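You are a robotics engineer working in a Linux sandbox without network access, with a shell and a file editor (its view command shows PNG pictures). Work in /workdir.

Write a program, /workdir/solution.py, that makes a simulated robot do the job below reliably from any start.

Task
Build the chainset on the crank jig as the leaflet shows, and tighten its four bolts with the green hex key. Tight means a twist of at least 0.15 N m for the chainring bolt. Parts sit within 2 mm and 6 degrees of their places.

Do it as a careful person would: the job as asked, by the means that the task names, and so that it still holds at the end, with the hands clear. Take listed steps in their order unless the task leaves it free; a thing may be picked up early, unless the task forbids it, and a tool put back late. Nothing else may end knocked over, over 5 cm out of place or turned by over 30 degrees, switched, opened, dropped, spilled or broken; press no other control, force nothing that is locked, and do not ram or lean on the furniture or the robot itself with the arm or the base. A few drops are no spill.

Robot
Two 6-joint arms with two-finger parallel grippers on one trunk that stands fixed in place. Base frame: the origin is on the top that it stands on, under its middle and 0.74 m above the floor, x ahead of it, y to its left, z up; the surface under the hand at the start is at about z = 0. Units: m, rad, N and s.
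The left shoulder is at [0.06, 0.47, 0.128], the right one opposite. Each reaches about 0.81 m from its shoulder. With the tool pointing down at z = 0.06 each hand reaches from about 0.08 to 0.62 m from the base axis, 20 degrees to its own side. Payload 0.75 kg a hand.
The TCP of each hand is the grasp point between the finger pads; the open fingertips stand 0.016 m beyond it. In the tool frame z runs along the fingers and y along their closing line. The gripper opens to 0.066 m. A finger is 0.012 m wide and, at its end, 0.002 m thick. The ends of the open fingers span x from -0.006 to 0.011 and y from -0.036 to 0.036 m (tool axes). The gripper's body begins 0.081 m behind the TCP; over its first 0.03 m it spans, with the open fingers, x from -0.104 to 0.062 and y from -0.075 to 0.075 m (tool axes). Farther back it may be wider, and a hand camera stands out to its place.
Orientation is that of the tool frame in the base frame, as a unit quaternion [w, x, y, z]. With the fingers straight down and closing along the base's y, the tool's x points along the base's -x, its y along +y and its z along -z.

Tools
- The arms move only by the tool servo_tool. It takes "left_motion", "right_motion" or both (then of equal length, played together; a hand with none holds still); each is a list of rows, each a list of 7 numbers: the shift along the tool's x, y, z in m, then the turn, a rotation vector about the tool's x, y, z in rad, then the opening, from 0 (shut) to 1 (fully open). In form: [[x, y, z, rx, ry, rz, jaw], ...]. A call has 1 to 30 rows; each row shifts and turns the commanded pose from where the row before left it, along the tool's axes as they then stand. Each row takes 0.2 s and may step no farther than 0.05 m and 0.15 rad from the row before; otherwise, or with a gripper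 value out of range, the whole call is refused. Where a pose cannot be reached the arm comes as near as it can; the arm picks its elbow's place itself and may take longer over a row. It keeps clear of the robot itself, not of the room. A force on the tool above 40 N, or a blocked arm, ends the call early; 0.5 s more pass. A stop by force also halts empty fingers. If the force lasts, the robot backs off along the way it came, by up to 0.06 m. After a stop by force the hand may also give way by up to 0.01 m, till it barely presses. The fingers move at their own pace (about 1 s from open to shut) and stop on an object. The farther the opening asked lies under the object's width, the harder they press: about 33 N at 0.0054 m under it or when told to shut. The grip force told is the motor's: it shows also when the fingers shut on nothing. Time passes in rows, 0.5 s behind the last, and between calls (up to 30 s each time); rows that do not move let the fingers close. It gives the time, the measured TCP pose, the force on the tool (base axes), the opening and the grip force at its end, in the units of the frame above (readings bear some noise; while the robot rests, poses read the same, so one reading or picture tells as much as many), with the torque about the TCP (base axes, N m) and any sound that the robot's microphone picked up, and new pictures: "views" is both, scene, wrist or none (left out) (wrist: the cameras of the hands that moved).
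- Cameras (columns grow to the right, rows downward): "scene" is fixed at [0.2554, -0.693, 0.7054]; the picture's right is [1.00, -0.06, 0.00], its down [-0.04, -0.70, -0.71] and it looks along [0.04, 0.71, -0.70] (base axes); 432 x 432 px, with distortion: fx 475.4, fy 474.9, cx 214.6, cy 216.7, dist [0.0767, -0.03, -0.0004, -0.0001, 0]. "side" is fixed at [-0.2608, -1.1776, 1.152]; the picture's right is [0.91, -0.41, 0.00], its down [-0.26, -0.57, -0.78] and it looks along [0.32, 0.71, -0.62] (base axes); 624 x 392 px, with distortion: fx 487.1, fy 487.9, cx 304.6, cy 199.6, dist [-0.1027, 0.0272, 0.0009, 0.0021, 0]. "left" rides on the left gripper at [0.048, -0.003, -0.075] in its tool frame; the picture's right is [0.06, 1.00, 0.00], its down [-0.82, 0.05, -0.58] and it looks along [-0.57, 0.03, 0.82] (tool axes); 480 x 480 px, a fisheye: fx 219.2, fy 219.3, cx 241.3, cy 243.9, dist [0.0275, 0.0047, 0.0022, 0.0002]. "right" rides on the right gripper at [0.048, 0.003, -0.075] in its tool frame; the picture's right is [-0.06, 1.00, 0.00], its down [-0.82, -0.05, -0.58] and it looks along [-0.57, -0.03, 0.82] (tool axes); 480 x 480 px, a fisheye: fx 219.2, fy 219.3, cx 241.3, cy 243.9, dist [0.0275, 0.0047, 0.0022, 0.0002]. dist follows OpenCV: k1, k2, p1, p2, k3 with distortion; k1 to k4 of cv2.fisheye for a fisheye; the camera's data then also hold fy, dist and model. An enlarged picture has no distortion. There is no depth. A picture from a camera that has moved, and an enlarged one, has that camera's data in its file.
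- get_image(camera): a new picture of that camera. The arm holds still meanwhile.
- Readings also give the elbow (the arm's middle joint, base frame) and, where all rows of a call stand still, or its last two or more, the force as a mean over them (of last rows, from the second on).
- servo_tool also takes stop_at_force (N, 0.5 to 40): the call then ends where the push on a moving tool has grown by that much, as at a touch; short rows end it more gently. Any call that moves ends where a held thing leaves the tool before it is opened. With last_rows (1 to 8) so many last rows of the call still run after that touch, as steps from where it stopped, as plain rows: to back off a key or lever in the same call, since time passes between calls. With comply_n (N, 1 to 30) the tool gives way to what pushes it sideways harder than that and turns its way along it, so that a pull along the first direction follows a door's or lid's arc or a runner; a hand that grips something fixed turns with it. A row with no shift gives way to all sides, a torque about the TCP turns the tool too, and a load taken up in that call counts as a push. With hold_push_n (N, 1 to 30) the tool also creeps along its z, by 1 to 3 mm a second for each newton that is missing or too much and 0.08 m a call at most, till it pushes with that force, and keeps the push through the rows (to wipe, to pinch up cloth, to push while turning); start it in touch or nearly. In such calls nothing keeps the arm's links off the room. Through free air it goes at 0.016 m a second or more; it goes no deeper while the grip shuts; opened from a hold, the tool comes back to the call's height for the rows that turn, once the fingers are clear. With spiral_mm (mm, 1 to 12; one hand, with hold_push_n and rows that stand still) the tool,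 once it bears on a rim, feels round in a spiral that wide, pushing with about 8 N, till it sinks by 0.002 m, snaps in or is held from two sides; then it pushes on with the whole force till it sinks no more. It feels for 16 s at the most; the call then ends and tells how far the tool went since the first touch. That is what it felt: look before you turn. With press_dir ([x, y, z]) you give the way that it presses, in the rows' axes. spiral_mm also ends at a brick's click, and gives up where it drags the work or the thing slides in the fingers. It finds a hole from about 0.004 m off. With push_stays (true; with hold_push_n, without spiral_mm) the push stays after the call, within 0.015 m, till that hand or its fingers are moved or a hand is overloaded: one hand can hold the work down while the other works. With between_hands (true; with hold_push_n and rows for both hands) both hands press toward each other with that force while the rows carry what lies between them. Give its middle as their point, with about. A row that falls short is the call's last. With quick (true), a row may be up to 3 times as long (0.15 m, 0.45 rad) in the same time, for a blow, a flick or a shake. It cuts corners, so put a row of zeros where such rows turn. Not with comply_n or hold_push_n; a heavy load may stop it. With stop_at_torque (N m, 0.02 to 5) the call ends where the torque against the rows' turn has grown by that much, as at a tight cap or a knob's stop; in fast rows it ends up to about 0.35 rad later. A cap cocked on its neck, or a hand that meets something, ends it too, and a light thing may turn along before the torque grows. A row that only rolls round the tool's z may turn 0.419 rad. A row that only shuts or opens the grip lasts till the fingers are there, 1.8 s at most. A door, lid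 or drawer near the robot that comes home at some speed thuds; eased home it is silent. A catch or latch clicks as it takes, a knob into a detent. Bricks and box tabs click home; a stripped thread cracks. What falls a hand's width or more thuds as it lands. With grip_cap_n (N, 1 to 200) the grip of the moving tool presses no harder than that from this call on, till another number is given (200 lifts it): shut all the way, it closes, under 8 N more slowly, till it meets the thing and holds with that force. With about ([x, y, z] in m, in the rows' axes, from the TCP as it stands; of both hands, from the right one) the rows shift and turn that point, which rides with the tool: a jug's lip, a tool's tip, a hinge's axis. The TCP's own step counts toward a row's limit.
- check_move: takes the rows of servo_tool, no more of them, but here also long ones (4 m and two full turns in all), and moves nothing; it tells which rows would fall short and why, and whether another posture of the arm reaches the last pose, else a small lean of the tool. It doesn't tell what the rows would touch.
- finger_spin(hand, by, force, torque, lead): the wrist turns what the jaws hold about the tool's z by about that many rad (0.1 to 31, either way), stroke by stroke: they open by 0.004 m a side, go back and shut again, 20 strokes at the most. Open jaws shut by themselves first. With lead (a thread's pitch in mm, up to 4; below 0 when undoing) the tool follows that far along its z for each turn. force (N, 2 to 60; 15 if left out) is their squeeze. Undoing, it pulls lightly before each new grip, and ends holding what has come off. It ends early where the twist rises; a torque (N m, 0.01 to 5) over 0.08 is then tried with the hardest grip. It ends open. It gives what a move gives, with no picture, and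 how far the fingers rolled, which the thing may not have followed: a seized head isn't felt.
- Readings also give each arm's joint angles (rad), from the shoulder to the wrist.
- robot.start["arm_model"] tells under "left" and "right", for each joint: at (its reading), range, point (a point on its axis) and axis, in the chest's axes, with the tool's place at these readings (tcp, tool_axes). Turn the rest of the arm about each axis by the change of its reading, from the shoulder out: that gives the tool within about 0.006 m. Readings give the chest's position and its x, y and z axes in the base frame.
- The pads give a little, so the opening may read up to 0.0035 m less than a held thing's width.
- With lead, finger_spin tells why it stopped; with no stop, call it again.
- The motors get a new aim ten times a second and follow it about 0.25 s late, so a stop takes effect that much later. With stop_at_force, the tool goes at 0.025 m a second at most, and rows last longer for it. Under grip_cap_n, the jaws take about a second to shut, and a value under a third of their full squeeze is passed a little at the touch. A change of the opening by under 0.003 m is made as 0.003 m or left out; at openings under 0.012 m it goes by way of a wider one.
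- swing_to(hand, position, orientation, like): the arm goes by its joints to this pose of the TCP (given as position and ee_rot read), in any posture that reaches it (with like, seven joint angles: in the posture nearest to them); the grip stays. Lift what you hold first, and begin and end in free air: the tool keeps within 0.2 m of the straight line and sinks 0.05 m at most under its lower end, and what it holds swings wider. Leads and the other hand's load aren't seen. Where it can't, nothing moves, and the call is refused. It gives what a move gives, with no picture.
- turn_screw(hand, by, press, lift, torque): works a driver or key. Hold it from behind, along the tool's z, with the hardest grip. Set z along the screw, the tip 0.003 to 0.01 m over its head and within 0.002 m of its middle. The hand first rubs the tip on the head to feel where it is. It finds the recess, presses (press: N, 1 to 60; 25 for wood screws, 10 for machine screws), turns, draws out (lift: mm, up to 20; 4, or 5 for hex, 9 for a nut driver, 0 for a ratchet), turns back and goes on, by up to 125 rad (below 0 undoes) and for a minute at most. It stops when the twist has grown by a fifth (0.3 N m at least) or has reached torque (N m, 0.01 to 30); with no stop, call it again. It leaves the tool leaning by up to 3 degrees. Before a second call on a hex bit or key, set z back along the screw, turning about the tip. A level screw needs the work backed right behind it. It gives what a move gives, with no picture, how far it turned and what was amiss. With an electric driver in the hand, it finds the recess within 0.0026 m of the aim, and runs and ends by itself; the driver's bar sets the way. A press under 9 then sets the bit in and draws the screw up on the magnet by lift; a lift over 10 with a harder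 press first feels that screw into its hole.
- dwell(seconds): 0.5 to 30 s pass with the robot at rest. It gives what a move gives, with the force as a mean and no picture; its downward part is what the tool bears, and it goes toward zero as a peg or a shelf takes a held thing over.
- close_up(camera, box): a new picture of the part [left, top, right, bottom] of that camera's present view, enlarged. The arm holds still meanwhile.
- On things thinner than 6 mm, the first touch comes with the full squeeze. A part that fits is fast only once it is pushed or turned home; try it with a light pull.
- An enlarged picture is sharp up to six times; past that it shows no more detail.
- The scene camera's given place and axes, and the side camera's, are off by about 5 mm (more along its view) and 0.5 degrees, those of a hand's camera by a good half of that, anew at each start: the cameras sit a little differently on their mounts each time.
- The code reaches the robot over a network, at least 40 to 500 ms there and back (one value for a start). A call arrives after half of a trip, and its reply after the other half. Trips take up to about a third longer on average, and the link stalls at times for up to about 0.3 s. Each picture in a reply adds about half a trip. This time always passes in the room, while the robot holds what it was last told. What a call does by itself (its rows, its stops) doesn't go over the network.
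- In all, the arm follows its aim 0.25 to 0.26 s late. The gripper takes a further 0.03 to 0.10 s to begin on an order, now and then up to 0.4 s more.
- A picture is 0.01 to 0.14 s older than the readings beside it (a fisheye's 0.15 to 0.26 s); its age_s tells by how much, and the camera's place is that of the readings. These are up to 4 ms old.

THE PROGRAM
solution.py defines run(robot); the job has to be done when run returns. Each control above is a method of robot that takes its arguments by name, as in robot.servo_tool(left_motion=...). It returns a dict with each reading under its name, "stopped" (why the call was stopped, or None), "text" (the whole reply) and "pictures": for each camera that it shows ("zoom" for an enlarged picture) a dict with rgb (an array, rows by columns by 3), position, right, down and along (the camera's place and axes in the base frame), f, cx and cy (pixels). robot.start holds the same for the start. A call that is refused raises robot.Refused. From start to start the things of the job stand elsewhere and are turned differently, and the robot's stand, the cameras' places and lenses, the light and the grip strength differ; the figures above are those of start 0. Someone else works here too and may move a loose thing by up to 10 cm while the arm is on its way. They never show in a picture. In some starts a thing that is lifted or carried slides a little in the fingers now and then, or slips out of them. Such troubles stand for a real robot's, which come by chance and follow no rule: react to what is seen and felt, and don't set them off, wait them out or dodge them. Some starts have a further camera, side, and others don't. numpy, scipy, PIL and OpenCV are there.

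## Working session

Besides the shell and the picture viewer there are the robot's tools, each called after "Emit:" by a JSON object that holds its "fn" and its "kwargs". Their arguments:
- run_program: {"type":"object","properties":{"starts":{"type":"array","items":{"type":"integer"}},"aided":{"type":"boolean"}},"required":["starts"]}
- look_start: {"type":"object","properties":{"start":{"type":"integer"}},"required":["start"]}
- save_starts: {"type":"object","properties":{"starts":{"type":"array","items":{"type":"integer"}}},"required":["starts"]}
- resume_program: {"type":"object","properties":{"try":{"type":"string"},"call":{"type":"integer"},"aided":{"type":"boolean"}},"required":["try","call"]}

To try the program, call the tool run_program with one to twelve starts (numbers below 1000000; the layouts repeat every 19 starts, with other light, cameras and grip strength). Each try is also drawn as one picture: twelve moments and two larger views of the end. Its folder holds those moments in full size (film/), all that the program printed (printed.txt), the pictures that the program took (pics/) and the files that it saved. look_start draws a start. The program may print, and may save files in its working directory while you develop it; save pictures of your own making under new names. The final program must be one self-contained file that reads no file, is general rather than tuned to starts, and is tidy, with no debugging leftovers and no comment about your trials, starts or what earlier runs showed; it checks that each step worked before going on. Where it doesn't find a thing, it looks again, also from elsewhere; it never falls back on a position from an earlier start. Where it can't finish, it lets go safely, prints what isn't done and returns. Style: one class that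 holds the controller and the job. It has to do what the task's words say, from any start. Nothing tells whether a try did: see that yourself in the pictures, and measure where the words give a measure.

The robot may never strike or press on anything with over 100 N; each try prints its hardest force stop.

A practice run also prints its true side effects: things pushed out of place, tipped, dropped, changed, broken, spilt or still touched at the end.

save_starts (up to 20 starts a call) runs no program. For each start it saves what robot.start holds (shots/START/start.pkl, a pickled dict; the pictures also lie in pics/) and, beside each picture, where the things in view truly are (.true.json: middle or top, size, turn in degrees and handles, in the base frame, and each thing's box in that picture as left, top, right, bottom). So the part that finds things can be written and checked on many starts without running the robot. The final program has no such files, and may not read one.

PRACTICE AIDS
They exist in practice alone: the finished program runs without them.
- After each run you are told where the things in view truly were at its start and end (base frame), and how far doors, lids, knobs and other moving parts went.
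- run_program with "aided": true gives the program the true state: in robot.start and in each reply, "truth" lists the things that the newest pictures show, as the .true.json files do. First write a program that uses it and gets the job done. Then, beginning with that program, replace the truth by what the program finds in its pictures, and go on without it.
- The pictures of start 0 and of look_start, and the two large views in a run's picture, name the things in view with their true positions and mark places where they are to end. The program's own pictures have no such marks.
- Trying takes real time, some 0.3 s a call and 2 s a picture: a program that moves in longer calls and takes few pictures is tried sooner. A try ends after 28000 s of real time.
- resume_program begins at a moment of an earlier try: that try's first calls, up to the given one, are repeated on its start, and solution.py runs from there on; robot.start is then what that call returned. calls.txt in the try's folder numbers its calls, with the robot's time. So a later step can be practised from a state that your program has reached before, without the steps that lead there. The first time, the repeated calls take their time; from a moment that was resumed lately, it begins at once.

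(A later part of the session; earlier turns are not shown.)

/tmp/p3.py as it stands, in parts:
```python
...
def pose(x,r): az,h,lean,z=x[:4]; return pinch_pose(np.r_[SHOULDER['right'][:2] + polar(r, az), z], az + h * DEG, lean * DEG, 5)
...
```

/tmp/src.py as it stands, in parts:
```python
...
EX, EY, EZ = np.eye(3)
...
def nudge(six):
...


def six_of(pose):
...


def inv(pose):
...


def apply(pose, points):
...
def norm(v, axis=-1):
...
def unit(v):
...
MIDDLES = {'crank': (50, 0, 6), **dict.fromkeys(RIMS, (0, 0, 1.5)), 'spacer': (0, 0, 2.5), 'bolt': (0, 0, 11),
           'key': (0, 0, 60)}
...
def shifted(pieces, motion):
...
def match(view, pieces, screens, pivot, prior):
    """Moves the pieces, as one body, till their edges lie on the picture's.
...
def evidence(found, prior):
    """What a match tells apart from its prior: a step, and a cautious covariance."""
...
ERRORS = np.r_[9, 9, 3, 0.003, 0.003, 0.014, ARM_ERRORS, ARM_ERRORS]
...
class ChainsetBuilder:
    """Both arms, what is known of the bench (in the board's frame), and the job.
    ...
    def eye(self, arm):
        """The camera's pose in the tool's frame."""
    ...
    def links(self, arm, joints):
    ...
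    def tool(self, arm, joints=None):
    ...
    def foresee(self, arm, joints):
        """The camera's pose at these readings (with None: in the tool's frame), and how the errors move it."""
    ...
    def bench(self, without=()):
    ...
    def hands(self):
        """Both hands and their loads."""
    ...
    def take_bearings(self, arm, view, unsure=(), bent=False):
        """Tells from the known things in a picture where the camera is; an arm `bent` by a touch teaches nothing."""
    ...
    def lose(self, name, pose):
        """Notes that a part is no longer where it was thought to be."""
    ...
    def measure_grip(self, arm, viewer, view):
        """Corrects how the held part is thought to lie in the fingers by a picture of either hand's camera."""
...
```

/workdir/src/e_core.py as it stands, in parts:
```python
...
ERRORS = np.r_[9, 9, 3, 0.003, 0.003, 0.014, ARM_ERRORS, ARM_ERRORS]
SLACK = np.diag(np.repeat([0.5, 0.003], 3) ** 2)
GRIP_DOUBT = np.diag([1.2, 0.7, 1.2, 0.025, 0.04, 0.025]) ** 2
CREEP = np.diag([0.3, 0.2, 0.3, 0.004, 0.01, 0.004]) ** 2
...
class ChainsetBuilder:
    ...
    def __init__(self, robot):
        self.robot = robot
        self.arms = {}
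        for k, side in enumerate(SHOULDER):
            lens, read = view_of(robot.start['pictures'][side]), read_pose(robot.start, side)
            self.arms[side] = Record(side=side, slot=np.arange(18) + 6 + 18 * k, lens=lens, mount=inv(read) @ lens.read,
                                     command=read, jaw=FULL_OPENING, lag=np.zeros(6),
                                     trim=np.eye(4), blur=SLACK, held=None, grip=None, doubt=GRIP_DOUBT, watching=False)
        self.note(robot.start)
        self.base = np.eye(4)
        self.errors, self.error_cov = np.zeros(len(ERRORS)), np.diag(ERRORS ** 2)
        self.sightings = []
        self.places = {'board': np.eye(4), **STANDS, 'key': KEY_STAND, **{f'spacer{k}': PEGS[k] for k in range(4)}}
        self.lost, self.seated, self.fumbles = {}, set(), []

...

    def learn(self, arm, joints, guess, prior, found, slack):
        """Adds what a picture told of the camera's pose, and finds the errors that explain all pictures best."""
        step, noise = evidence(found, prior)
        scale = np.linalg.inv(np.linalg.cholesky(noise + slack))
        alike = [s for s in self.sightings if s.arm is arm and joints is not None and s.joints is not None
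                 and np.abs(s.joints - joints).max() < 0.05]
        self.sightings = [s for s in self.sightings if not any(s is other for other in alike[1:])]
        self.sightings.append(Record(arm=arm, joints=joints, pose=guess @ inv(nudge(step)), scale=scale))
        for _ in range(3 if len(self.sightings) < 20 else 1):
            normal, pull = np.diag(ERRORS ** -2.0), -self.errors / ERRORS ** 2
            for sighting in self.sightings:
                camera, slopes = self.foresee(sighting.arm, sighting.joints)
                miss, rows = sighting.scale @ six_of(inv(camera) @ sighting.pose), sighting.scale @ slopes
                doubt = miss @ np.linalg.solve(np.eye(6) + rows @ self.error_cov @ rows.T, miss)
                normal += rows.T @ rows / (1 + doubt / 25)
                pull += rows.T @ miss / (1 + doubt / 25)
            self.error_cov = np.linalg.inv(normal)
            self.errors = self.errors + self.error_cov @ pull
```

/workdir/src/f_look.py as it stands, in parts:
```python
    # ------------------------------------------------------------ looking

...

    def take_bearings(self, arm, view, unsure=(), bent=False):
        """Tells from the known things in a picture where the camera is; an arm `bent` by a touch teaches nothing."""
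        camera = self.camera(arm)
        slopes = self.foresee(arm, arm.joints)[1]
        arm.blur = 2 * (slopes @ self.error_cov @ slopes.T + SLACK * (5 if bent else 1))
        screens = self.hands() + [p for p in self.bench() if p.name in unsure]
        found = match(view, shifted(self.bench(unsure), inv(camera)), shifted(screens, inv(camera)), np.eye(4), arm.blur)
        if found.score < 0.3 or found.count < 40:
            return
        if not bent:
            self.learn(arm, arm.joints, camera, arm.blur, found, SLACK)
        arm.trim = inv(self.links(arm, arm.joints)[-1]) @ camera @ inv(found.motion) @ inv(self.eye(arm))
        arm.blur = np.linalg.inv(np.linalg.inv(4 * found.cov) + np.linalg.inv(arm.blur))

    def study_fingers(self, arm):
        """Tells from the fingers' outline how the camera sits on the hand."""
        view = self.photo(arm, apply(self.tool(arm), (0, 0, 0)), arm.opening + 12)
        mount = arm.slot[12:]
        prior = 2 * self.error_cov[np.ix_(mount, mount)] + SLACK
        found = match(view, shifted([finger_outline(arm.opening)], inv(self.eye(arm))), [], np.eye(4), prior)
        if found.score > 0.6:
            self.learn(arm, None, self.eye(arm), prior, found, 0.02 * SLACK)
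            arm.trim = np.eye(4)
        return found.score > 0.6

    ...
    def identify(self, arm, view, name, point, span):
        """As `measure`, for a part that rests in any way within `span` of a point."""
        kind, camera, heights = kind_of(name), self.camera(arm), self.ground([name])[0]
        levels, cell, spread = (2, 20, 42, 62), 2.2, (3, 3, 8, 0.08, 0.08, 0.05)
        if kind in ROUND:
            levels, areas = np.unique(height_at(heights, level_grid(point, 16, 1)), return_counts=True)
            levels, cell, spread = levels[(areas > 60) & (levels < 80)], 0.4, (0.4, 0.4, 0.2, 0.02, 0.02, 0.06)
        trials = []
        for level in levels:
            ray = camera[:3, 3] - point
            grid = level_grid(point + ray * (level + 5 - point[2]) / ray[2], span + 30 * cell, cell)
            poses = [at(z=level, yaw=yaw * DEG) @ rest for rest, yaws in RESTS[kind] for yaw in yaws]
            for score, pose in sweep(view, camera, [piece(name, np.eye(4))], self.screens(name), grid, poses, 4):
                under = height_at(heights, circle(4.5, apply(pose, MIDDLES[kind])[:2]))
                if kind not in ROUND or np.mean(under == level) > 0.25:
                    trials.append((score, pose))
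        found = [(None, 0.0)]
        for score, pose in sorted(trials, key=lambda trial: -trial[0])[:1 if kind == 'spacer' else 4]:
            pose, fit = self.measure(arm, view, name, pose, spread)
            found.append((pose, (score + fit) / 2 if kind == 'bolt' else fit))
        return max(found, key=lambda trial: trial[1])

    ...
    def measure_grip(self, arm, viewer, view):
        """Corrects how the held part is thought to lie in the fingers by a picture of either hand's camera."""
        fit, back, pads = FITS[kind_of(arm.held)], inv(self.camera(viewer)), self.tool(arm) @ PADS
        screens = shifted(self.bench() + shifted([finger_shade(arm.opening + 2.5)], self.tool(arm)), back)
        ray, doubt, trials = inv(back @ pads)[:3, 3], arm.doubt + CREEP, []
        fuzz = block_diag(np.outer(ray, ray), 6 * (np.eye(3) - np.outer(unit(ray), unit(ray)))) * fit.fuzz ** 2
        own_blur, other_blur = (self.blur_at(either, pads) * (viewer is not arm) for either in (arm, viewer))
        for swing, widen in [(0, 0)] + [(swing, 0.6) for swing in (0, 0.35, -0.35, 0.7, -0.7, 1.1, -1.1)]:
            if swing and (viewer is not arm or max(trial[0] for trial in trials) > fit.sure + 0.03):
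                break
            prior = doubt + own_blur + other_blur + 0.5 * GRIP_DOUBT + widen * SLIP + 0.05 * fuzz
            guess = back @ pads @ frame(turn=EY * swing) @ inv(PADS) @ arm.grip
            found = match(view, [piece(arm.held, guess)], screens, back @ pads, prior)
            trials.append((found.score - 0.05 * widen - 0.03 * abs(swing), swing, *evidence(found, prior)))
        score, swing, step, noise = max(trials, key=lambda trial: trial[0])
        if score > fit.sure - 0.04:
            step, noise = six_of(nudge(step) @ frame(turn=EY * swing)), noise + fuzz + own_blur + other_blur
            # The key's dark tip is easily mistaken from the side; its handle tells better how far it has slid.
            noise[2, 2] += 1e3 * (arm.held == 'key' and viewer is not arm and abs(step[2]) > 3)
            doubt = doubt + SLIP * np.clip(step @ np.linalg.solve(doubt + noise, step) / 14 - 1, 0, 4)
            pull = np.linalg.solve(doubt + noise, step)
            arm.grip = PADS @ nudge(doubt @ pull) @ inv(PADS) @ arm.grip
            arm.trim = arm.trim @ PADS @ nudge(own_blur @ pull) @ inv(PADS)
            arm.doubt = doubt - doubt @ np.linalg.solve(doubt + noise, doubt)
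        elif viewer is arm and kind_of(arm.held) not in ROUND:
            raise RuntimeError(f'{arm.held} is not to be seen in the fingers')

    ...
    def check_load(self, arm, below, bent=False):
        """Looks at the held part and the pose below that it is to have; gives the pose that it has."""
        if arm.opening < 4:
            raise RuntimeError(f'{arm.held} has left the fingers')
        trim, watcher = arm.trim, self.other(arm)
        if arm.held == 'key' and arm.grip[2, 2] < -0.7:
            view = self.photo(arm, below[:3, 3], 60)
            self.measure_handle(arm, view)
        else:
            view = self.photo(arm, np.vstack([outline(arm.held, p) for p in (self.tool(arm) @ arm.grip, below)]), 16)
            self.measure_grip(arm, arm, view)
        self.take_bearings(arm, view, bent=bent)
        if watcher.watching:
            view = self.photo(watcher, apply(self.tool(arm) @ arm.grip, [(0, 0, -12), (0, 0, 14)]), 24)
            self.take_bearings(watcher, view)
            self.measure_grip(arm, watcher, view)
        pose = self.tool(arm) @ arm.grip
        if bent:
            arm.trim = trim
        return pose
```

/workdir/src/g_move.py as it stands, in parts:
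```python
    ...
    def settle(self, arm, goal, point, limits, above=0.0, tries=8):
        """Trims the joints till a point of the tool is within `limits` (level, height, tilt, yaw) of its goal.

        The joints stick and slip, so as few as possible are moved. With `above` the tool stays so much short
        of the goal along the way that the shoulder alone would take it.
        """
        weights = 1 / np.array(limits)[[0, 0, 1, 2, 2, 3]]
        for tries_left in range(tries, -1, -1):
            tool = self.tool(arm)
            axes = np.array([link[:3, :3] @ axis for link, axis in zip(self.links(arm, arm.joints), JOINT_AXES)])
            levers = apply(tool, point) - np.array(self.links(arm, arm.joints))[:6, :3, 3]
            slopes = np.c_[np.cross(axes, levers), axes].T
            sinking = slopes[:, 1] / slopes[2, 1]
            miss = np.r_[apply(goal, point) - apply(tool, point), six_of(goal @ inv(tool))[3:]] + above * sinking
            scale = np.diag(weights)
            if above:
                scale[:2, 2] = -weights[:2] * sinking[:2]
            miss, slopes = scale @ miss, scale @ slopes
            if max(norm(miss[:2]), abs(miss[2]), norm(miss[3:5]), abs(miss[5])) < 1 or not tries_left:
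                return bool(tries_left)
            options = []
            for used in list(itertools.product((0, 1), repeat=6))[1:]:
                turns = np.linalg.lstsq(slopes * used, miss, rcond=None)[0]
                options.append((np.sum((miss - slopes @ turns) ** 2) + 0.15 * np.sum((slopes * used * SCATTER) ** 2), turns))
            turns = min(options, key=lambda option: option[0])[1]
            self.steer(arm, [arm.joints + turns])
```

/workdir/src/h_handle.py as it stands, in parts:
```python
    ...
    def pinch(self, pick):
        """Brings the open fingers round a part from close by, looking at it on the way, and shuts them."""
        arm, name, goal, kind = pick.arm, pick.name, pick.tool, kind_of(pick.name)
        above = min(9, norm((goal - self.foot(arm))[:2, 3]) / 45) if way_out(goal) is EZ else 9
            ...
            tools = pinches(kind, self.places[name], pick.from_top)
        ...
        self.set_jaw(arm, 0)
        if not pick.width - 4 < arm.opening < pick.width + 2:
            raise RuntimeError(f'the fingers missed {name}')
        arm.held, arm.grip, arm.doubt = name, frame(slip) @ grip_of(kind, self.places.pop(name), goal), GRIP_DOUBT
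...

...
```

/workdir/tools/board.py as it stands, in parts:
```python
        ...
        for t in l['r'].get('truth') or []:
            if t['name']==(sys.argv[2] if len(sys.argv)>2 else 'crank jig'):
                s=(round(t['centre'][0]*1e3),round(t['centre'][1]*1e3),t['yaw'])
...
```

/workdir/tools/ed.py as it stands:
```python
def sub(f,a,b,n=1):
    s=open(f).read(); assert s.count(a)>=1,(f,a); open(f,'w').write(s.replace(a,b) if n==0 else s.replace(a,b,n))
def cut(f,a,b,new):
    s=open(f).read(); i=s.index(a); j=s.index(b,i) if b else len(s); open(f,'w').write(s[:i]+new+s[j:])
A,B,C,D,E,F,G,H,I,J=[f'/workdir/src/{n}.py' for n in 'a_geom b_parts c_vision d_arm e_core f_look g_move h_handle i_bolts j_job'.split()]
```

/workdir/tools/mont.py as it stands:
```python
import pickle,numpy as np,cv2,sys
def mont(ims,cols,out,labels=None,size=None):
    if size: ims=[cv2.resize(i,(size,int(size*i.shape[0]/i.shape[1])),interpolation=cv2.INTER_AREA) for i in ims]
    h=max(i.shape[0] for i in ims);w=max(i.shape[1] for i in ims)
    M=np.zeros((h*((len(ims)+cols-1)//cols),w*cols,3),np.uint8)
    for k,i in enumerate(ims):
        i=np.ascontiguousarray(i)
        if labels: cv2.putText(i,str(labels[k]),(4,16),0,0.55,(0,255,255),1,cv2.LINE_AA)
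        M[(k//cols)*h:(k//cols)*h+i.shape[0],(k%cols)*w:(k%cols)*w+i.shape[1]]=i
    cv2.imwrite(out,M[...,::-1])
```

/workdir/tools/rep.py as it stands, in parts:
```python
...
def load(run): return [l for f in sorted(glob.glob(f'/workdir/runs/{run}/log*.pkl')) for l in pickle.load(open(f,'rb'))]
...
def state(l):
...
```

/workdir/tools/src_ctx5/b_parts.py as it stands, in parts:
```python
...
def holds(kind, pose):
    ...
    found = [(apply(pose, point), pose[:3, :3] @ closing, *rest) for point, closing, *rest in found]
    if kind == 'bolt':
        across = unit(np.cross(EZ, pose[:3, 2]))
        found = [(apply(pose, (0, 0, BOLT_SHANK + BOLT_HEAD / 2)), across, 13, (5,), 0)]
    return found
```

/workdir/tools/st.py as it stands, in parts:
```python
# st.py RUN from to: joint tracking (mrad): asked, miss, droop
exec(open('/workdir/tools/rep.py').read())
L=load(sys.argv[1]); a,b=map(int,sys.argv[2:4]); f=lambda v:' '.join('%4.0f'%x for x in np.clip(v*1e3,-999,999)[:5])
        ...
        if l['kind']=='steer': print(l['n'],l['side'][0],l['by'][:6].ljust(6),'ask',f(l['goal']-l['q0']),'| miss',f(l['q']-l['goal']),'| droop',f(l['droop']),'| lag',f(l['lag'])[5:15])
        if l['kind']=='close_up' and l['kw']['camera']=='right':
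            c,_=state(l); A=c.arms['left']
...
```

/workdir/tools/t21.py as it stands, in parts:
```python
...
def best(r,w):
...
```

```bash
cd /workdir; export OMP_NUM_THREADS=1; cp -r src /tmp/src_032pre; cat > /tmp/e1.py <<'EOF'
exec(open('/workdir/tools/ed.py').read())
sub(E,"SLACK = np.diag(np.repeat([0.5, 0.003], 3) ** 2)\n","""# The board lies loose, and a touch may shove it.
SHOVE = np.diag(np.r_[4, 4, 0, 0, 0, 0.012, np.zeros(36)] ** 2)
SLACK = np.diag(np.repeat([0.5, 0.003], 3) ** 2)
""")
sub(E,"""        self.sightings = []
""","""        self.sightings, self.earlier = [], (self.errors, np.diag(ERRORS ** -2.0))
""")
sub(E,"self.lost, self.seated, self.fumbles = {}, set(), []","self.lost, self.seated, self.fumbles, self.phantoms = {}, set(), [], []")
cut(E,"    def learn(self","    # ------------------------------------------------------------ looking",'''    def surprise(self, sighting, error_cov):
        """How a sighting differs from what is foreseen, how the errors change that, and how unlikely it is."""
        camera, slopes = self.foresee(sighting.arm, sighting.joints)
        miss, rows = sighting.scale @ six_of(inv(camera) @ sighting.pose), sighting.scale @ slopes
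        return miss, rows, miss @ np.linalg.solve(np.eye(6) + rows @ error_cov @ rows.T, miss)

    def learn(self, arm, joints, guess, prior, found, slack):
        """Adds what a picture told of the camera's pose, and finds the errors that explain all pictures best."""
        step, noise = evidence(found, prior)
        new = Record(arm=arm, joints=joints, pose=guess @ inv(nudge(step)),
                     scale=np.linalg.inv(np.linalg.cholesky(noise + slack)))
        if self.surprise(new, self.error_cov)[2] > 1.5 * self.surprise(new, self.error_cov + SHOVE)[2] + 7:
            self.error_cov = self.error_cov + SHOVE
            self.sightings, self.earlier = [], (self.errors, np.linalg.inv(self.error_cov))
        alike = [s for s in self.sightings if s.arm is arm and joints is not None and s.joints is not None
                 and np.abs(s.joints - joints).max() < 0.05]
        self.sightings = [s for s in self.sightings if not any(s is other for other in alike[1:])] + [new]
        for _ in range(3 if len(self.sightings) < 20 else 1):
            normal, pull = self.earlier[1].copy(), self.earlier[1] @ (self.earlier[0] - self.errors)
            for miss, rows, doubt in [self.surprise(sighting, self.error_cov) for sighting in self.sightings]:
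                normal += rows.T @ rows / (1 + doubt / 25)
                pull += rows.T @ miss / (1 + doubt / 25)
            self.error_cov = np.linalg.inv(normal)
            self.errors = self.errors + self.error_cov @ pull

''')
cut(F,"    def take_bearings(self","    def study_fingers",'''    def take_bearings(self, arm, view, unsure=(), bent=False):
        """Tells from the known things in a picture where the camera is; an arm `bent` by a touch teaches nothing."""
        camera, slopes = self.camera(arm), self.foresee(arm, arm.joints)[1]
        arm.blur = 2 * (slopes @ self.error_cov @ slopes.T + SLACK * (5 if bent else 1))
        known = shifted(self.bench(unsure), inv(camera))
        screens = shifted(self.hands() + [p for p in self.bench() if p.name in unsure], inv(camera))
        found = match(view, known, screens, np.eye(4), arm.blur)
        for wide in [arm.blur + 10 * SLACK + times * slopes @ SHOVE @ slopes.T for times in (1, 16)]:
            if found.score < 0.42 and found.count > 150:
                again = match(view, known, screens, np.eye(4), wide)
                if again.score > max(found.score + 0.12, 0.34):
                    found, arm.blur = again, wide
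        if found.score < 0.3 or found.count < 40:
            return False
        if not bent:
            self.learn(arm, arm.joints, camera, arm.blur, found, SLACK)
        arm.trim = inv(self.links(arm, arm.joints)[-1]) @ camera @ inv(found.motion) @ inv(self.eye(arm))
        arm.blur = np.linalg.inv(np.linalg.inv(4 * found.cov) + np.linalg.inv(arm.blur))
        return True

''')
sub(F,"(areas > 60)","(areas > 170)")
sub(F,"""            found.append((pose, (score + fit) / 2 if kind == 'bolt' else fit))
""","""            if kind == 'bolt':
                fit = (score + fit) / 2 - 0.08 * (pose[2, 2] < -0.9)
            found.append((pose, fit - 0.1 * any(norm(apply(pose, MIDDLES[kind]) - spot) < 6 for spot in self.phantoms)))
""")
sub(H,"""        if not pick.width - 4 < arm.opening < pick.width + 2:
""","""        if arm.opening < 4 and kind == 'bolt':
            self.lose(name, self.places[name])
            self.phantoms.append(self.lost[name])
        if not pick.width - 4 < arm.opening < pick.width + 2:
""")
sub(F,"""            # The key's dark tip is easily mistaken from the side; its handle tells better how far it has slid.
            noise[2, 2] += 1e3 * (arm.held == 'key' and viewer is not arm and abs(step[2]) > 3)
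""","""            if arm.held == 'key' and viewer is not arm:
                # Of the key's dark shaft a view from the side tells only how it lies across that view.
                across = np.outer(*[np.cross(EZ, unit(ray * (1, 1, 0)))] * 2)
                noise += block_diag(1e3 * (np.eye(3) - across), across)
""")
sub(F,"""            self.take_bearings(watcher, view)
            self.measure_grip(arm, watcher, view)
""","""            if self.take_bearings(watcher, view):
                self.measure_grip(arm, watcher, view)
""")
EOF
python3 /tmp/e1.py; cat > /tmp/b2.py <<'EOF'
# replay the learning from logged bearings, with shove detection
exec(open('/workdir/tools/rep.py').read())
for run in sys.argv[1:]:
    L=load(run); s=int(run.split('start')[1])
    pics={l['n']:l for l in L if 'pic' in l and 'state' in l}
    f=sorted(glob.glob(f'/workdir/runs/{run}/ck_*.pkl'))[0]
    n0,st=pickle.load(open(f,'rb'))
    c=ChainsetBuilder.__new__(ChainsetBuilder); vars(c).update(st); c.earlier=(np.zeros(42),np.diag(ERRORS**-2.0))
    out=[];ds=[]; last=None; mv=[]
    for m in L:
        if m['kind']=='close_up':
            for t in m['r'].get('truth') or []:
                if t['name']=='crank jig':
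                    s=(round(t['centre'][0]*1e3),round(t['centre'][1]*1e3),t['yaw'])
                    if last is None or np.abs(np.subtract(s,last)*(1,1,1.5)).max()>1.4: mv.append((m['n'],tuple(np.subtract(s,last or s).astype(int).tolist()))); last=s
        if m['kind']=='match' and m['by'].startswith('take_bearings') and m['n'] in pics and m['n']>n0 and m['m']['score']>=.3 and m['m']['count']>=40 and 'thread' not in m['by']:
            c2,a2=state(pics[m['n']]); arm=c.arms[a2.side]
            step,noise=evidence(Record(**m['m']),m['prior'])
            new=Record(arm=arm,joints=a2.joints,pose=c2.camera(a2)@inv(nudge(step)),scale=np.linalg.inv(np.linalg.cholesky(noise+SLACK)))
            d0,d1=c.surprise(new,c.error_cov)[2],c.surprise(new,c.error_cov+SHOVE)[2]; ds.append(d0)
            e=c.errors[[0,1,5]].copy()
            c.learn(arm,a2.joints,c2.camera(a2),m['prior'],Record(**m['m']),SLACK)
            if len(c.sightings)==1: out.append('%d%s %.0f/%.0f %s'%(m['n'],a2.side[0],d0,d1,np.round((c.errors[[0,1,5]]-e)*(1,1,57),1)))
    print(run,np.percentile(ds,[50,90,99]).round(1),'true',mv[1:],'\n    ',' | '.join(out))
EOF
timeout 550 python3 /tmp/b2.py 031_start55 029_start27 031_start4 031_start22 031_start39 031_start40 031_start45 029_start15 029_start18 029_start19 2>&1 | cut -c1-600 | tail -70
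```

```text
Traceback (most recent call last):
  File "/tmp/b2.py", line 20, in <module>
    d0,d1=c.surprise(new,c.error_cov)[2],c.surprise(new,c.error_cov+SHOVE)[2]; ds.append(d0)
          ^^^^^^^^^^
AttributeError: 'ChainsetBuilder' object has no attribute 'surprise'Traceback (most recent call last):
  File "/tmp/e1.py", line 10, in <module>
    cut(E,"    def learn(self","    # ------------------------------------------------------------ looking",'''    def surprise(self, sighting, error_cov):
    ~~~^^^^^^^^^^^^^^^^^^^^^^^^^^^^^^^^^^^^^^^^^^^^^^^^^^^^^^^^^^^^^^^^^^^^^^^^^^^^^^^^^^^^^^^^^^^^^^^^^^^^^^^^^^^^^^^^^^^^^^^^^^^^^^^^^^^^^^^^^^^^^^^^^^^^
            """How a sighting differs from what is foreseen, how the errors change that, and how unlikely it is."""
            ^^^^^^^^^^^^^^^^^^^^^^^^^^^^^^^^^^^^^^^^^^^^^^^^^^^^^^^^^^^^^^^^^^^^^^^^^^^^^^^^^^^^^^^^^^^^^^^^^^^^^^^
    ...<22 lines>...
    
    
    ''')
    ^^^^
  File "<string>", line 4, in cut
ValueError: substring not found
```

```bash
cd /workdir; export OMP_NUM_THREADS=1; cp /tmp/src_032pre/* src/; tail -3 src/e_core.py | cat -A | cut -c1-80; head -2 src/f_look.py; sed -i 's|"    # ------------------------------------------------------------ looking",|None,|' /tmp/e1.py; python3 /tmp/e1.py; timeout 550 python3 /tmp/b2.py 031_start55 029_start27 031_start4 031_start22 031_start39 031_start40 031_start45 029_start15 029_start18 029_start19 2>&1 | cut -c1-600 | tail -70
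```

```text
            self.error_cov = np.linalg.inv(normal)$
            self.errors = self.errors + self.error_cov @ pull$
$
    # ------------------------------------------------------------ looking

031_start55 [ 2.8 12.3 36.6] true [(255, (2, 0, 0)), (268, (3, 3, 0))] 
     257r 15/4 [ 1.2 -0.4 -0.4] | 316r 21/3 [ 3.1 -3.  -0.3] | 486l 8/1 [ 1.2 -0.9  0.2] | 564r 24/9 [-3.5  2.5 -0.3] | 737r 14/5 [-1.3  0.  -0.3] | 797l 10/2 [1.2 1.1 0. ] | 849r 23/8 [-1.1  0.2  1. ] | 853l 11/2 [ 0.6  0.3 -0.8] | 981l 14/4 [ 0.2  0.7 -0.4] | 1171l 13/4 [-0.2 -1.2  0.3] | 1860r 40/16 [ 5.2  0.5 -0.3] | 1876l 22/3 [-6.3 -1.1  0.2]
029_start27 [ 2.8 15.1 39.2] true [(121, (-3, -1, 0)), (831, (0, 0, -1))] 
     121r 58/2 [-0.3  2.6  0.6] | 190r 36/13 [-0.  -5.6  0.9] | 287r 27/2 [-0.6 -3.3 -0.1] | 289r 24/2 [-0.5  4.1  0.1] | 395r 14/2 [-0.1  4.1  0.2] | 408r 22/6 [-9.1 -1.6 -0.2] | 524l 10/2 [ 0.2 -1.2  0.2]
031_start4 [ 3.7 12.4 29. ] true [] 
     224r 11/2 [-0.8 -0.1  0.5] | 311r 9/1 [-0.6 -0.9  0.6] | 316l 23/3 [ 1.5  1.4 -1.1] | 411r 39/16 [-2.7 -2.4  0.4] | 430l 24/1 [ 1.9  2.4 -0.5]
031_start22 [ 2.4  9.9 28. ] true [(113, (-2, -1, 0)), (609, (0, 0, -1))] 
     113r 28/1 [-0.9  2.4  0.2] | 379l 10/1 [0.9 0.2 0.3] | 463l 13/1 [ 0.6  1.  -0.4] | 614r 11/2 [ 0.1 -0.3 -0.3]
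031_start39 [ 2.9  7.5 18. ] true [] 
     356l 18/6 [ 3.2 -1.4 -0.4] | 367l 15/2 [-3.5  1.4  0.2]
031_start40 [ 3.6  8.9 31.5] true [(343, (1, 0, 1)), (390, (2, 0, 0))] 
     165r 33/15 [ 0.7 -3.   0.7] | 355r 16/2 [ 0.1 -2.  -0.1] | 452r 10/1 [-0.4 -0.9 -0.3] | 518r 101/4 [-0.6  7.1  0.3] | 533r 44/3 [-0.7 -5.5 -0.5] | 703r 19/4 [-0.4  0.5  0.5] | 733r 20/3 [ 0.5 -1.7 -0.5]
031_start45 [ 4.6 31.1 54.1] true [(756, (0, 0, -1))] 
     298r 17/3 [-1.6 -1.8  0.4] | 302l 18/5 [ 3.3  1.1 -0.5] | 375r 9/1 [3.  1.1 0.1] | 573r 15/3 [-0.6 -1.9 -0.1] | 670l 35/5 [ 3.7  1.  -0.5] | 671r 21/2 [-4.4  0.2  0.5] | 673l 47/12 [ 5.9 -0.  -0.6] | 674r 30/3 [-5.7  0.1  0.6] | 676l 58/16 [ 6.5  0.6 -0.8] | 677r 35/4 [-6.4 -0.5  0.7] | 679l 24/6 [ 4.1 -0.2 -0.5] | 680r 16/1 [-3.8 -0.1  0.4] | 715l 60/14 [ 6.  -0.5 -0.4] | 716r 36/3 [-6.3  0.3  0.5] | 718l 38/8 [ 5.6  0.5 -0.4] | 719r 28/3 [-5.3 -0.6  0.5] | 721l 26/5 [ 4.5  0.2 -0.4] | 722r 25/3 [-4.8 -0.1  0.4] | 853l 11/3 [-1.9  0.5  0.4] | 940l 9/1 [-0.1  0.6 -0.5] | 945r 31/12 [5.  1
029_start15 [ 2.7  9.5 23.5] true [] 
     227r 12/2 [-1.1  0.2  0.6]
029_start18 [ 3.3 10.  23.5] true [] 
     473l 27/7 [1.8 0.9 1.3] | 475l 13/4 [ 0.1 -3.3 -0.9]
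029_start19 [ 3.3  7.6 19. ] true [] 
     206r 9/1 [-1.5  0.6  0.3] | 999r 11/1 [ 0.4 -0.9 -0.4] | 1002r 14/2 [-0.4  1.   0.6]
```

```bash
cd /workdir; export OMP_NUM_THREADS=1; cat > /tmp/e2.py <<'EOF'
exec(open('/workdir/tools/ed.py').read())
sub(E,"> 1.5 * self.surprise(new, self.error_cov + SHOVE)[2] + 7:","> 4 * self.surprise(new, self.error_cov + SHOVE)[2] + 14:")
sub(F,"""            if self.take_bearings(watcher, view):
                self.measure_grip(arm, watcher, view)
""","""            tool = self.tool(arm)
            if self.take_bearings(watcher, view):
                arm.trim = arm.trim @ inv(self.tool(arm)) @ tool
                self.measure_grip(arm, watcher, view)
""")
EOF
python3 /tmp/e2.py; grep "take_bearings" runs/031_start45/trace.txt | awk '{n=substr($1,2)+0; if (n>=640 && n<=730) print}' | sed 's/  */ /g' | cut -c1-150; timeout 550 python3 /tmp/b2.py 031_start55 029_start27 031_start4 031_start22 031_start39 031_start40 031_start45 029_start15 029_start18 029_start19 2>&1 | cut -c1-400 | tail -70; cat tools/ov.py; python3 tools/ov.py 031_start45 670 673 676 677 715 718
```

```text
[640 1246s] ~match 640 take_bearings 13 score 0.49 n 2243 strain 1.17 [0.12 0.14 0.77 0.05 0.09 0.16]
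[642 1248s] ~match 642 take_bearings 13 score 0.51 n 1643 strain 0.82 [-0.03 -0.43 0.46 -0.03 0.01 0.04]
[647 1256s] ~match 647 take_bearings 13 score 0.38 n 3318 strain 1.17 [ 0.77 0.41 -0.25 -0.02 0. 0. ]
[649 1263s] ~match 649 take_bearings 13 score 0.56 n 327 strain 2.24 [-1.38 -0.5 0.7 0.12 0.05 -0.02]
[653 1275s] ~match 653 take_bearings 13 score 0.47 n 1351 strain 1.74 [ 0.05 0.64 -0.91 0.12 -0.15 0.13]
[655 1277s] ~match 655 take_bearings 13 score 0.41 n 827 strain 2.04 [-0.55 -0.62 1.25 -0.12 0.06 0.01]
[668 1310s] ~match 668 take_bearings 12 score 0.55 n 1556 strain 2.00 [ 0.82 0.13 -1.07 -0.04 0.05 -0.18]
[670 1311s] ~match 670 take_bearings 13 score 0.54 n 1411 strain 5.96 [ 0.34 -3.66 -1.83 0.16 0.23 -0.64]
[671 1311s] ~match 671 take_bearings 13 score 0.50 n 1755 strain 0.83 [-0.01 0.28 -0.44 -0.01 0.05 0.09]
[673 1316s] ~match 673 take_bearings 13 score 0.52 n 1546 strain 6.84 [ 4.34 1.3 2.14 -0.2 0.25 -0.01]
[674 1316s] ~match 674 take_bearings 13 score 0.51 n 1718 strain 0.28 [ 0.03 -0.03 0.14 -0.01 -0.01 -0.05]
[676 1321s] ~match 676 take_bearings 13 score 0.49 n 1267 strain 6.76 [-2.51 2.54 2.77 -0.72 -0. -0.17]
[677 1321s] ~match 677 take_bearings 13 score 0.52 n 1684 strain 0.06 [-0. -0. 0. 0. -0. 0.02]
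[679 1324s] ~match 679 take_bearings 13 score 0.52 n 1314 strain 3.17 [-1.23 0.24 -0.98 0.53 -0.02 0.32]
[680 1324s] ~match 680 take_bearings 13 score 0.55 n 1648 strain 0.71 [ 0.02 -0.37 0.29 -0.02 -0.05 -0.06]
[689 1341s] ~match 689 take_bearings 13 score 0.52 n 1247 strain 1.43 [-1.59 -0.09 -1.13 0.13 -0.11 0.38]
[690 1341s] ~match 690 take_bearings 13 score 0.56 n 1594 strain 0.48 [ 0. -0.05 -0.07 0. 0.05 0.11]
[692 1349s] ~match 692 take_bearings 13 score 0.52 n 1263 strain 1.47 [-1.26 -0.62 -1.71 0.08 -0.14 0.22]
[693 1349s] ~match 693 take_bearings 13 score 0.55 n 1599 strain 0.54 [ 0.24 0.12 0.3 0.01 -0.04 -0.02]
[695 1358s] ~match 695 take_bearings 13 score 0.53 n 1242 strain 1.98 [-2.03 -0.34 -1.68 0.13 -0.07 0.57]
[696 1358s] ~match 696 take_bearings 13 score 0.55 n 1603 strain 0.74 [-0.08 0.21 -0.07 0.03 0.05 0.16]
[710 1381s] ~match 710 take_bearings 12 score 0.55 n 1531 strain 0.81 [ 0.2 -0.33 -0.23 -0.07 -0.03 -0.12]
[712 1383s] ~match 712 take_bearings 13 score 0.24 n 1404 strain 6.63 [ 1.3 -1.47 0.84 1.07 0.04 -1.1 ]
[713 1383s] ~match 713 take_bearings 13 score 0.50 n 1713 strain 0.66 [ 0.18 -0.17 0.34 -0.02 -0.08 -0.02]
[715 1388s] ~match 715 take_bearings 13 score 0.55 n 1387 strain 6.60 [ 4.61 -0.57 -0.38 0.52 0.27 0.05]
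[716 1388s] ~match 716 take_bearings 13 score 0.54 n 1635 strain 0.31 [ 0.15 0. -0.15 -0.02 -0. 0.02]
[718 1393s] ~match 718 take_bearings 13 score 0.54 n 1253 strain 6.59 [-3.93 2.19 1.33 -0.52 -0.02 0.15]
[719 1393s] ~match 719 take_bearings 13 score 0.54 n 1716 strain 0.61 [-0.35 -0.04 0.16 0.02 0.03 0.08]
[721 1396s] ~match 721 take_bearings 13 score 0.54 n 1377 strain 1.59 [-1.04 -0.17 -0.39 0.13 0.04 0.1 ]
[722 1396s] ~match 722 take_bearings 13 score 0.55 n 1603 strain 0.78 [ 0.28 -0.02 -0.47 -0.05 0.01 0. ]
031_start55 [ 3.8 16.8 51.7] true [(255, (2, 0, 0)), (268, (3, 3, 0))] 
     316r 75/5 [ 4.2 -3.5 -0.6]
029_start27 [ 3.  15.1 47.5] true [(121, (-3, -1, 0)), (831, (0, 0, -1))] 
     121r 58/2 [-0.3  2.6  0.6] | 287r 29/2 [-0.3 -3.3 -0.1] | 289r 24/2 [-0.5  4.1  0.1]
031_start4 [ 3.3 12.3 33.4] true [] 
     315r 24/2 [-1.4 -1.   0.9]
031_start22 [ 2.3  9.6 28. ] true [(113, (-2, -1, 0)), (609, (0, 0, -1))] 
     113r 28/1 [-0.9  2.4  0.2]
031_start39 [ 3.4  7.4 19.8] true [] 
     
031_start40 [ 4.   9.2 41.9] true [(343, (1, 0, 1)), (390, (2, 0, 0))] 
     376r 24/1 [ 0.6 -1.8 -0.3] | 518r 93/3 [-0.2  6.5  0.1] | 533r 43/3 [-0.8 -5.5 -0.5] | 705r 47/7 [-0.1 -0.4  0.7]
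031_start45 [ 5.2 31.1 49.5] true [(756, (0, 0, -1))] 
     670l 38/5 [ 4.   0.4 -0.5] | 716r 24/2 [-3.4 -0.9  0.4]
029_start15 [ 2.6 10.1 23.1] true [] 
     
029_start18 [ 3.5 10.7 23.5] true [] 
     
029_start19 [ 3.5  7.8 19.7] true [] 
     
exec(open('/workdir/tools/rep.py').read())
def things(slim,opening=20):
    out=[]
    for n,p,o in slim:
        if n=='hand': out.append(Record(name=n,shape=finger_shade(o or opening).shape,pose=p))
        elif n=='fingers': out.append(Record(name=n,shape=finger_outline(opening).shape,pose=p))
        else: out.append(piece(n,p))
    return out
def show(L,n,scale=2,raw=False):
    l=[l for l in L if l['kind']=='close_up' and l['n']==n][0]; v=pic_view(l); side=l['kw']['camera']
    op=state(l)[1].opening
    im=cv2.resize(v.rgb,None,fx=scale,fy=scale,interpolation=cv2.INTER_CUBIC)
    im=(255*(im/max(60,np.percentile(im,99.5))).clip(0,1)**.8).astype(np.uint8)
    if not raw:
      for m,c in zip([m for m in L if m['kind']=='match' and m['n']==n],[(0,255,0),(255,255,0),(0,255,255),(255,0,255)]*9):
        im=overlay(v,shifted(things(m['pieces'],op),m['m']['motion']),things(m['screens'],op),scale,c,im)
    return label(im,f"{n} {side} {l['by'][6:]}")
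if __name__=='__main__':
    L=load(sys.argv[1]); ns=sys.argv[2:]; sc=1.5 if len(ns)<=4 else 1
    ims=[show(L,int(n.rstrip('r')),sc,n.endswith('r')) for n in ns]
    sheet(ims,min(len(ns),2) if len(ns)<=4 else 3 if len(ns) in (5,6,9) else 4)
```

View /workdir/pics/ov.png

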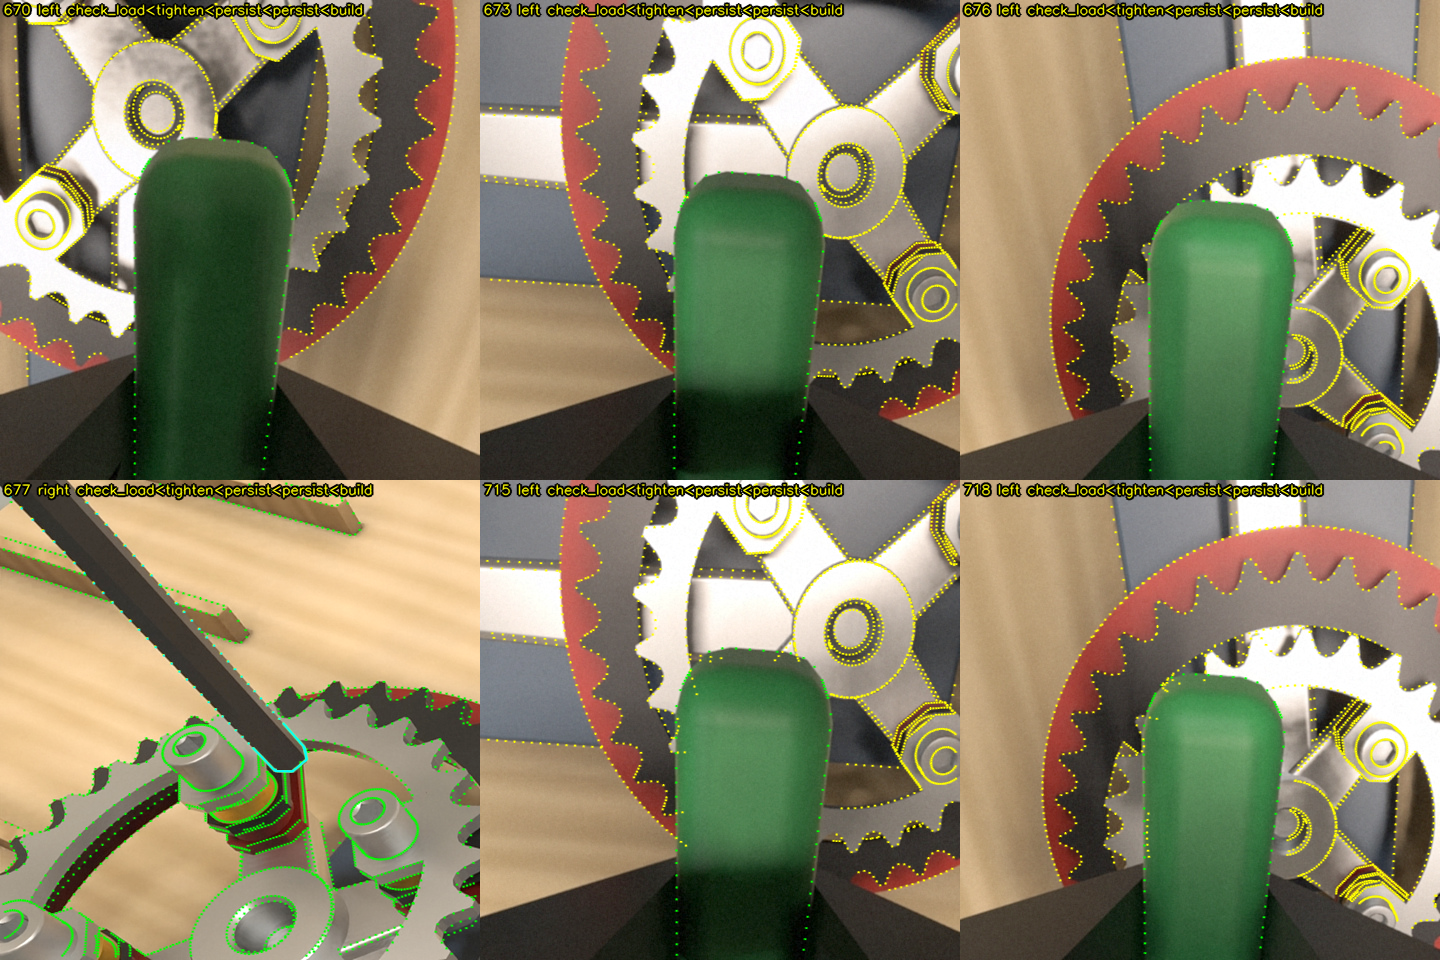

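```bash
cd /workdir; sed -n 1,95p src/a_geom.py; grep -n "trim" src/*.py tools/*.py | grep -v "^tools/exp_" | cut -c1-170; cat tools/dry.py
```

```text
import functools
import itertools
from types import SimpleNamespace as Record

import cv2
import numpy as np
from scipy.linalg import block_diag
from scipy.spatial import ConvexHull
from scipy.spatial.distance import cdist
from scipy.spatial.transform import Rotation

# Lengths are in millimetres and angles in radians; a pose is a 4 x 4 matrix.
DEG = np.pi / 180
EX, EY, EZ = np.eye(3)


# ---------------------------------------------------------------- poses

def frame(shift=(0, 0, 0), turn=(0, 0, 0)):
    pose = np.eye(4)
    pose[:3, :3] = cv2.Rodrigues(np.array(turn, float))[0]
    pose[:3, 3] = shift
    return pose


def at(x=0.0, y=0.0, z=0.0, yaw=0.0):
    return frame((x, y, z), (0, 0, yaw))


def about(point, yaw):
    """A turn about the z axis through a point."""
    return at(*point, yaw) @ frame(np.negative(point))


def nudge(six):
    return frame(six[:3], six[3:])


def six_of(pose):
    return np.r_[pose[:3, 3], Rotation.from_matrix(pose[:3, :3]).as_rotvec()]


def inv(pose):
    back = np.eye(4)
    back[:3, :3] = pose[:3, :3].T
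    back[:3, 3] = -pose[:3, :3].T @ pose[:3, 3]
    return back


def apply(pose, points):
    return np.asarray(points) @ pose[:3, :3].T + pose[:3, 3]


def norm(v, axis=-1):
    return np.linalg.norm(v, axis=axis)


def unit(v):
    return v / (norm(v)[..., None] + 1e-12)


def wrap(angle, period=2 * np.pi):
    return (angle + period / 2) % period - period / 2


def apart(a, b, lever):
    """How far two poses differ, their turn counting as it moves the end of a lever."""
    return norm(six_of(inv(a) @ b) * np.repeat([1, lever], 3))


def bearing(vector):
    return np.arctan2(vector[1], vector[0])


def polar(radius, angle):
    return np.stack([radius * np.cos(angle), radius * np.sin(angle)], -1)


# ---------------------------------------------------------------- shapes

def circle(radius, centre=(0, 0), hole=False, corners=48):
    outline = polar(radius, np.linspace(0, 2 * np.pi, corners, endpoint=False)) + centre
    return outline[::-1] if hole else outline


def oblong(x0, x1, y0, y1):
    return np.array([[x0, y0], [x1, y0], [x1, y1], [x0, y1]], float)


def rounded(x0, x1, y0, y1, radius):
    corners = oblong(x0 + radius, x1 - radius, y0 + radius, y1 - radius)
    return np.vstack([c + polar(radius, (k - 2 + np.linspace(0, 1, 7)) * np.pi / 2) for k, c in enumerate(corners)])


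def mirrored(half):
src/e_core.py:51:                                     trim=np.eye(4), blur=SLACK, held=None, grip=None, doubt=GRIP_DOUBT, watching=False)
src/e_core.py:87:        return self.links(arm, arm.joints if joints is None else joints)[-1] @ arm.trim
src/e_core.py:91:        joints = backward(arm.side, frame(SHOULDER[arm.side]) @ inv(self.foot(arm)) @ tool @ inv(arm.trim))
src/f_look.py:63:        arm.trim = inv(self.links(arm, arm.joints)[-1]) @ camera @ inv(found.motion) @ inv(self.eye(arm))
src/f_look.py:75:            arm.trim = np.eye(4)
src/f_look.py:236:            arm.trim = arm.trim @ PADS @ nudge(own_blur @ pull) @ inv(PADS)
src/f_look.py:253:        trim, watcher = arm.trim, self.other(arm)
src/f_look.py:265:                arm.trim = arm.trim @ inv(self.tool(arm)) @ tool
src/f_look.py:269:            arm.trim = trim
src/g_move.py:86:        return np.vstack([apply(links[2], FOREARM_POINTS), apply(links[-1] @ arm.trim, self.bulk(arm)[::2])])
# kinematic dry run with perfect senses
exec(open('/workdir/tools/rep.py').read())
def lead(j,w): return np.zeros(6)
K=ChainsetBuilder
K.note=lambda s,r: r
_init=K.__init__
def init(s,robot):
    _init(s,robot)
    for h,a in s.arms.items(): a.joints=read_joints(robot.start,h); a.opening=66; a.torque=a.force=0; a.width=None
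K.__init__=init
WARN=[]
def segs(c,arm):
    L=[l[:3,3] for l in c.links(arm,arm.joints)]; P=[L[1],L[2],L[3],L[3]+(L[6]-L[3])*.5]
    return np.vstack([np.linspace(a,b,12) for a,b in zip(P,P[1:])])
def play(c,arm,aims,rest=1):
    arm.watching=False; g=c.ground(['key'] if any(a.held=='key' for a in c.arms.values()) else [])[0]; by=callers(7); CALLS[0]+=1; CLOCK[0]+=.9+.2*(rest+len(aims)); worst={}
    for q in aims:
        if np.abs(q-arm.joints).max()>.45: worst['jump']=-np.abs(q-arm.joints).max()
        arm.joints=np.array(q); t=c.tool(arm); o=c.other(arm)
        for k,v in dict(body=headroom(g,apply(t,HAND_POINTS))-3,fing=headroom(g,apply(t,finger_points(round(max(arm.opening,arm.jaw)))))+(7.5 if 'thread' in by or 'start_bolt' in by and arm.jaw<11 and not arm.held else 1),
            own=own_gap(arm.joints,inv(c.foot(arm))@t)+2,hands=c.gap(arm,arm.joints)-(0 if 'hand_over' in by else 35),links=cdist(segs(c,arm),np.vstack([segs(c,o),apply(c.tool(o),HAND_POINTS)])).min()-80,
            mast=norm(segs(c,arm)[:,:2]-c.base[:2,3]).min()-70,lee=leeway(arm.side,arm.joints),elb=500-SHOULDER[arm.side][1]-np.sin(q[0])*elbow_reach(q),linkg=headroom(g,segs(c,arm)[12:])-35).items():
            if v<0: worst[k]=min(worst.get(k,0),v)
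    arm.command=forward(arm.side,arm.joints)
    if not arm.held: arm.opening=arm.jaw
    if arm.jaw<11: arm.opening=(arm.width or 13)-1
    if worst: say('WARN',arm.side,str({k:round(float(v),2) for k,v in worst.items()}),by); WARN.append(LINES[-1])
K.play=play
_pinch=K.pinch
def pinch(c,p): p.arm.width=p.width; _pinch(c,p)
K.pinch=pinch
def photo(c,arm,points,pad):
    s=c.sees(arm,c.tool(arm),np.atleast_2d(points),30).mean()
    if s<.25: say('WARN blind',arm.side,float(s),callers(5)); WARN.append(LINES[-1])
K.photo=photo
K.take_bearings=K.measure_handle=K.measure_grip=lambda *a,**k:None
K.study_fingers=K.find_board=lambda *a:True
K.measure=lambda c,arm,v,name,guess,spread:(guess,1.)
K.identify=lambda c,arm,v,name,p,span:(c.places[name],1.)
def search(c,names):
    for n in names:
        p=c.truebolts.pop() if c.truebolts else at(*c.lost[n][:2],12,1.)@RESTS[kind_of(n)][0][0]; c.hover(apply(p,MIDDLES['bolt']),280); c.hover(apply(p,MIDDLES['bolt']),190); c.places[n]=p
    return True
K.search=search
def swing(c):
    for h,a in c.arms.items(): a.joints=backward(h,PARKED[h]); a.command=PARKED[h]
K.swing_aside=swing
_twist=K.twist
def twist(c,arm,by,point=(0,0,0)):
    _twist(c,arm,by,point)
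    if arm.held: arm.torque=max(0,arm.torque+by*.5) if by>0 else 0
    elif by>0:
        n=min(c.seated&set(BOLTS),key=lambda n:norm((c.places[n]-c.tool(arm))[:2,3])); c.places[n]=at(z=-by*PITCH/2/np.pi)@c.places[n]
K.twist=twist
exec(open('/workdir/tools/log.py').read())
def checkpoint(c,tag): say('CHECKPOINT',tag)
def true_poses(s,rng=None):
    out=[]
    for p,yaw,tilt in bolts_of(s):
        lv=12 if p[2]>14 else 0
        out.append(at(*p[:2],lv,rng.uniform(0,6.28))@RESTS['bolt'][2 if tilt>150 else 1 if tilt<80 else 0][0])
    while len(out)<4: out.append(at(140+30*len(out),-20,12,1.)@RESTS['bolt'][0][0])
    return out
if __name__=='__main__':
  import collections
  for s in map(int,sys.argv[1:]):
    LINES.clear(); WARN.clear(); LOG.clear(); CALLS[0]=0; CLOCK[0]=0; DEPTH[0]=0; t=time.time()
    c=offline(s%19); c.robot.last=collections.defaultdict(float); c.robot.Refused=KeyboardInterrupt; c.truebolts=true_poses(s,np.random.default_rng(s))
    try: c.build()
    except Exception: traceback.print_exc(limit=-4)
    open(f'/tmp/dry{s}.txt','w').write('\n'.join(LINES)); print('==',s,'calls',CALLS[0],'clock %.0f cpu %.0f'%(CLOCK[0],time.time()-t),'laydowns',sum('>lay_down' in l for l in LINES))
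    for l in ([l for l in LINES if 'MISHAP' in l][:3]+WARN[:6]): print('   ',' '.join(l.split())[:200])
    print('    warns',len(WARN),flush=True)
```

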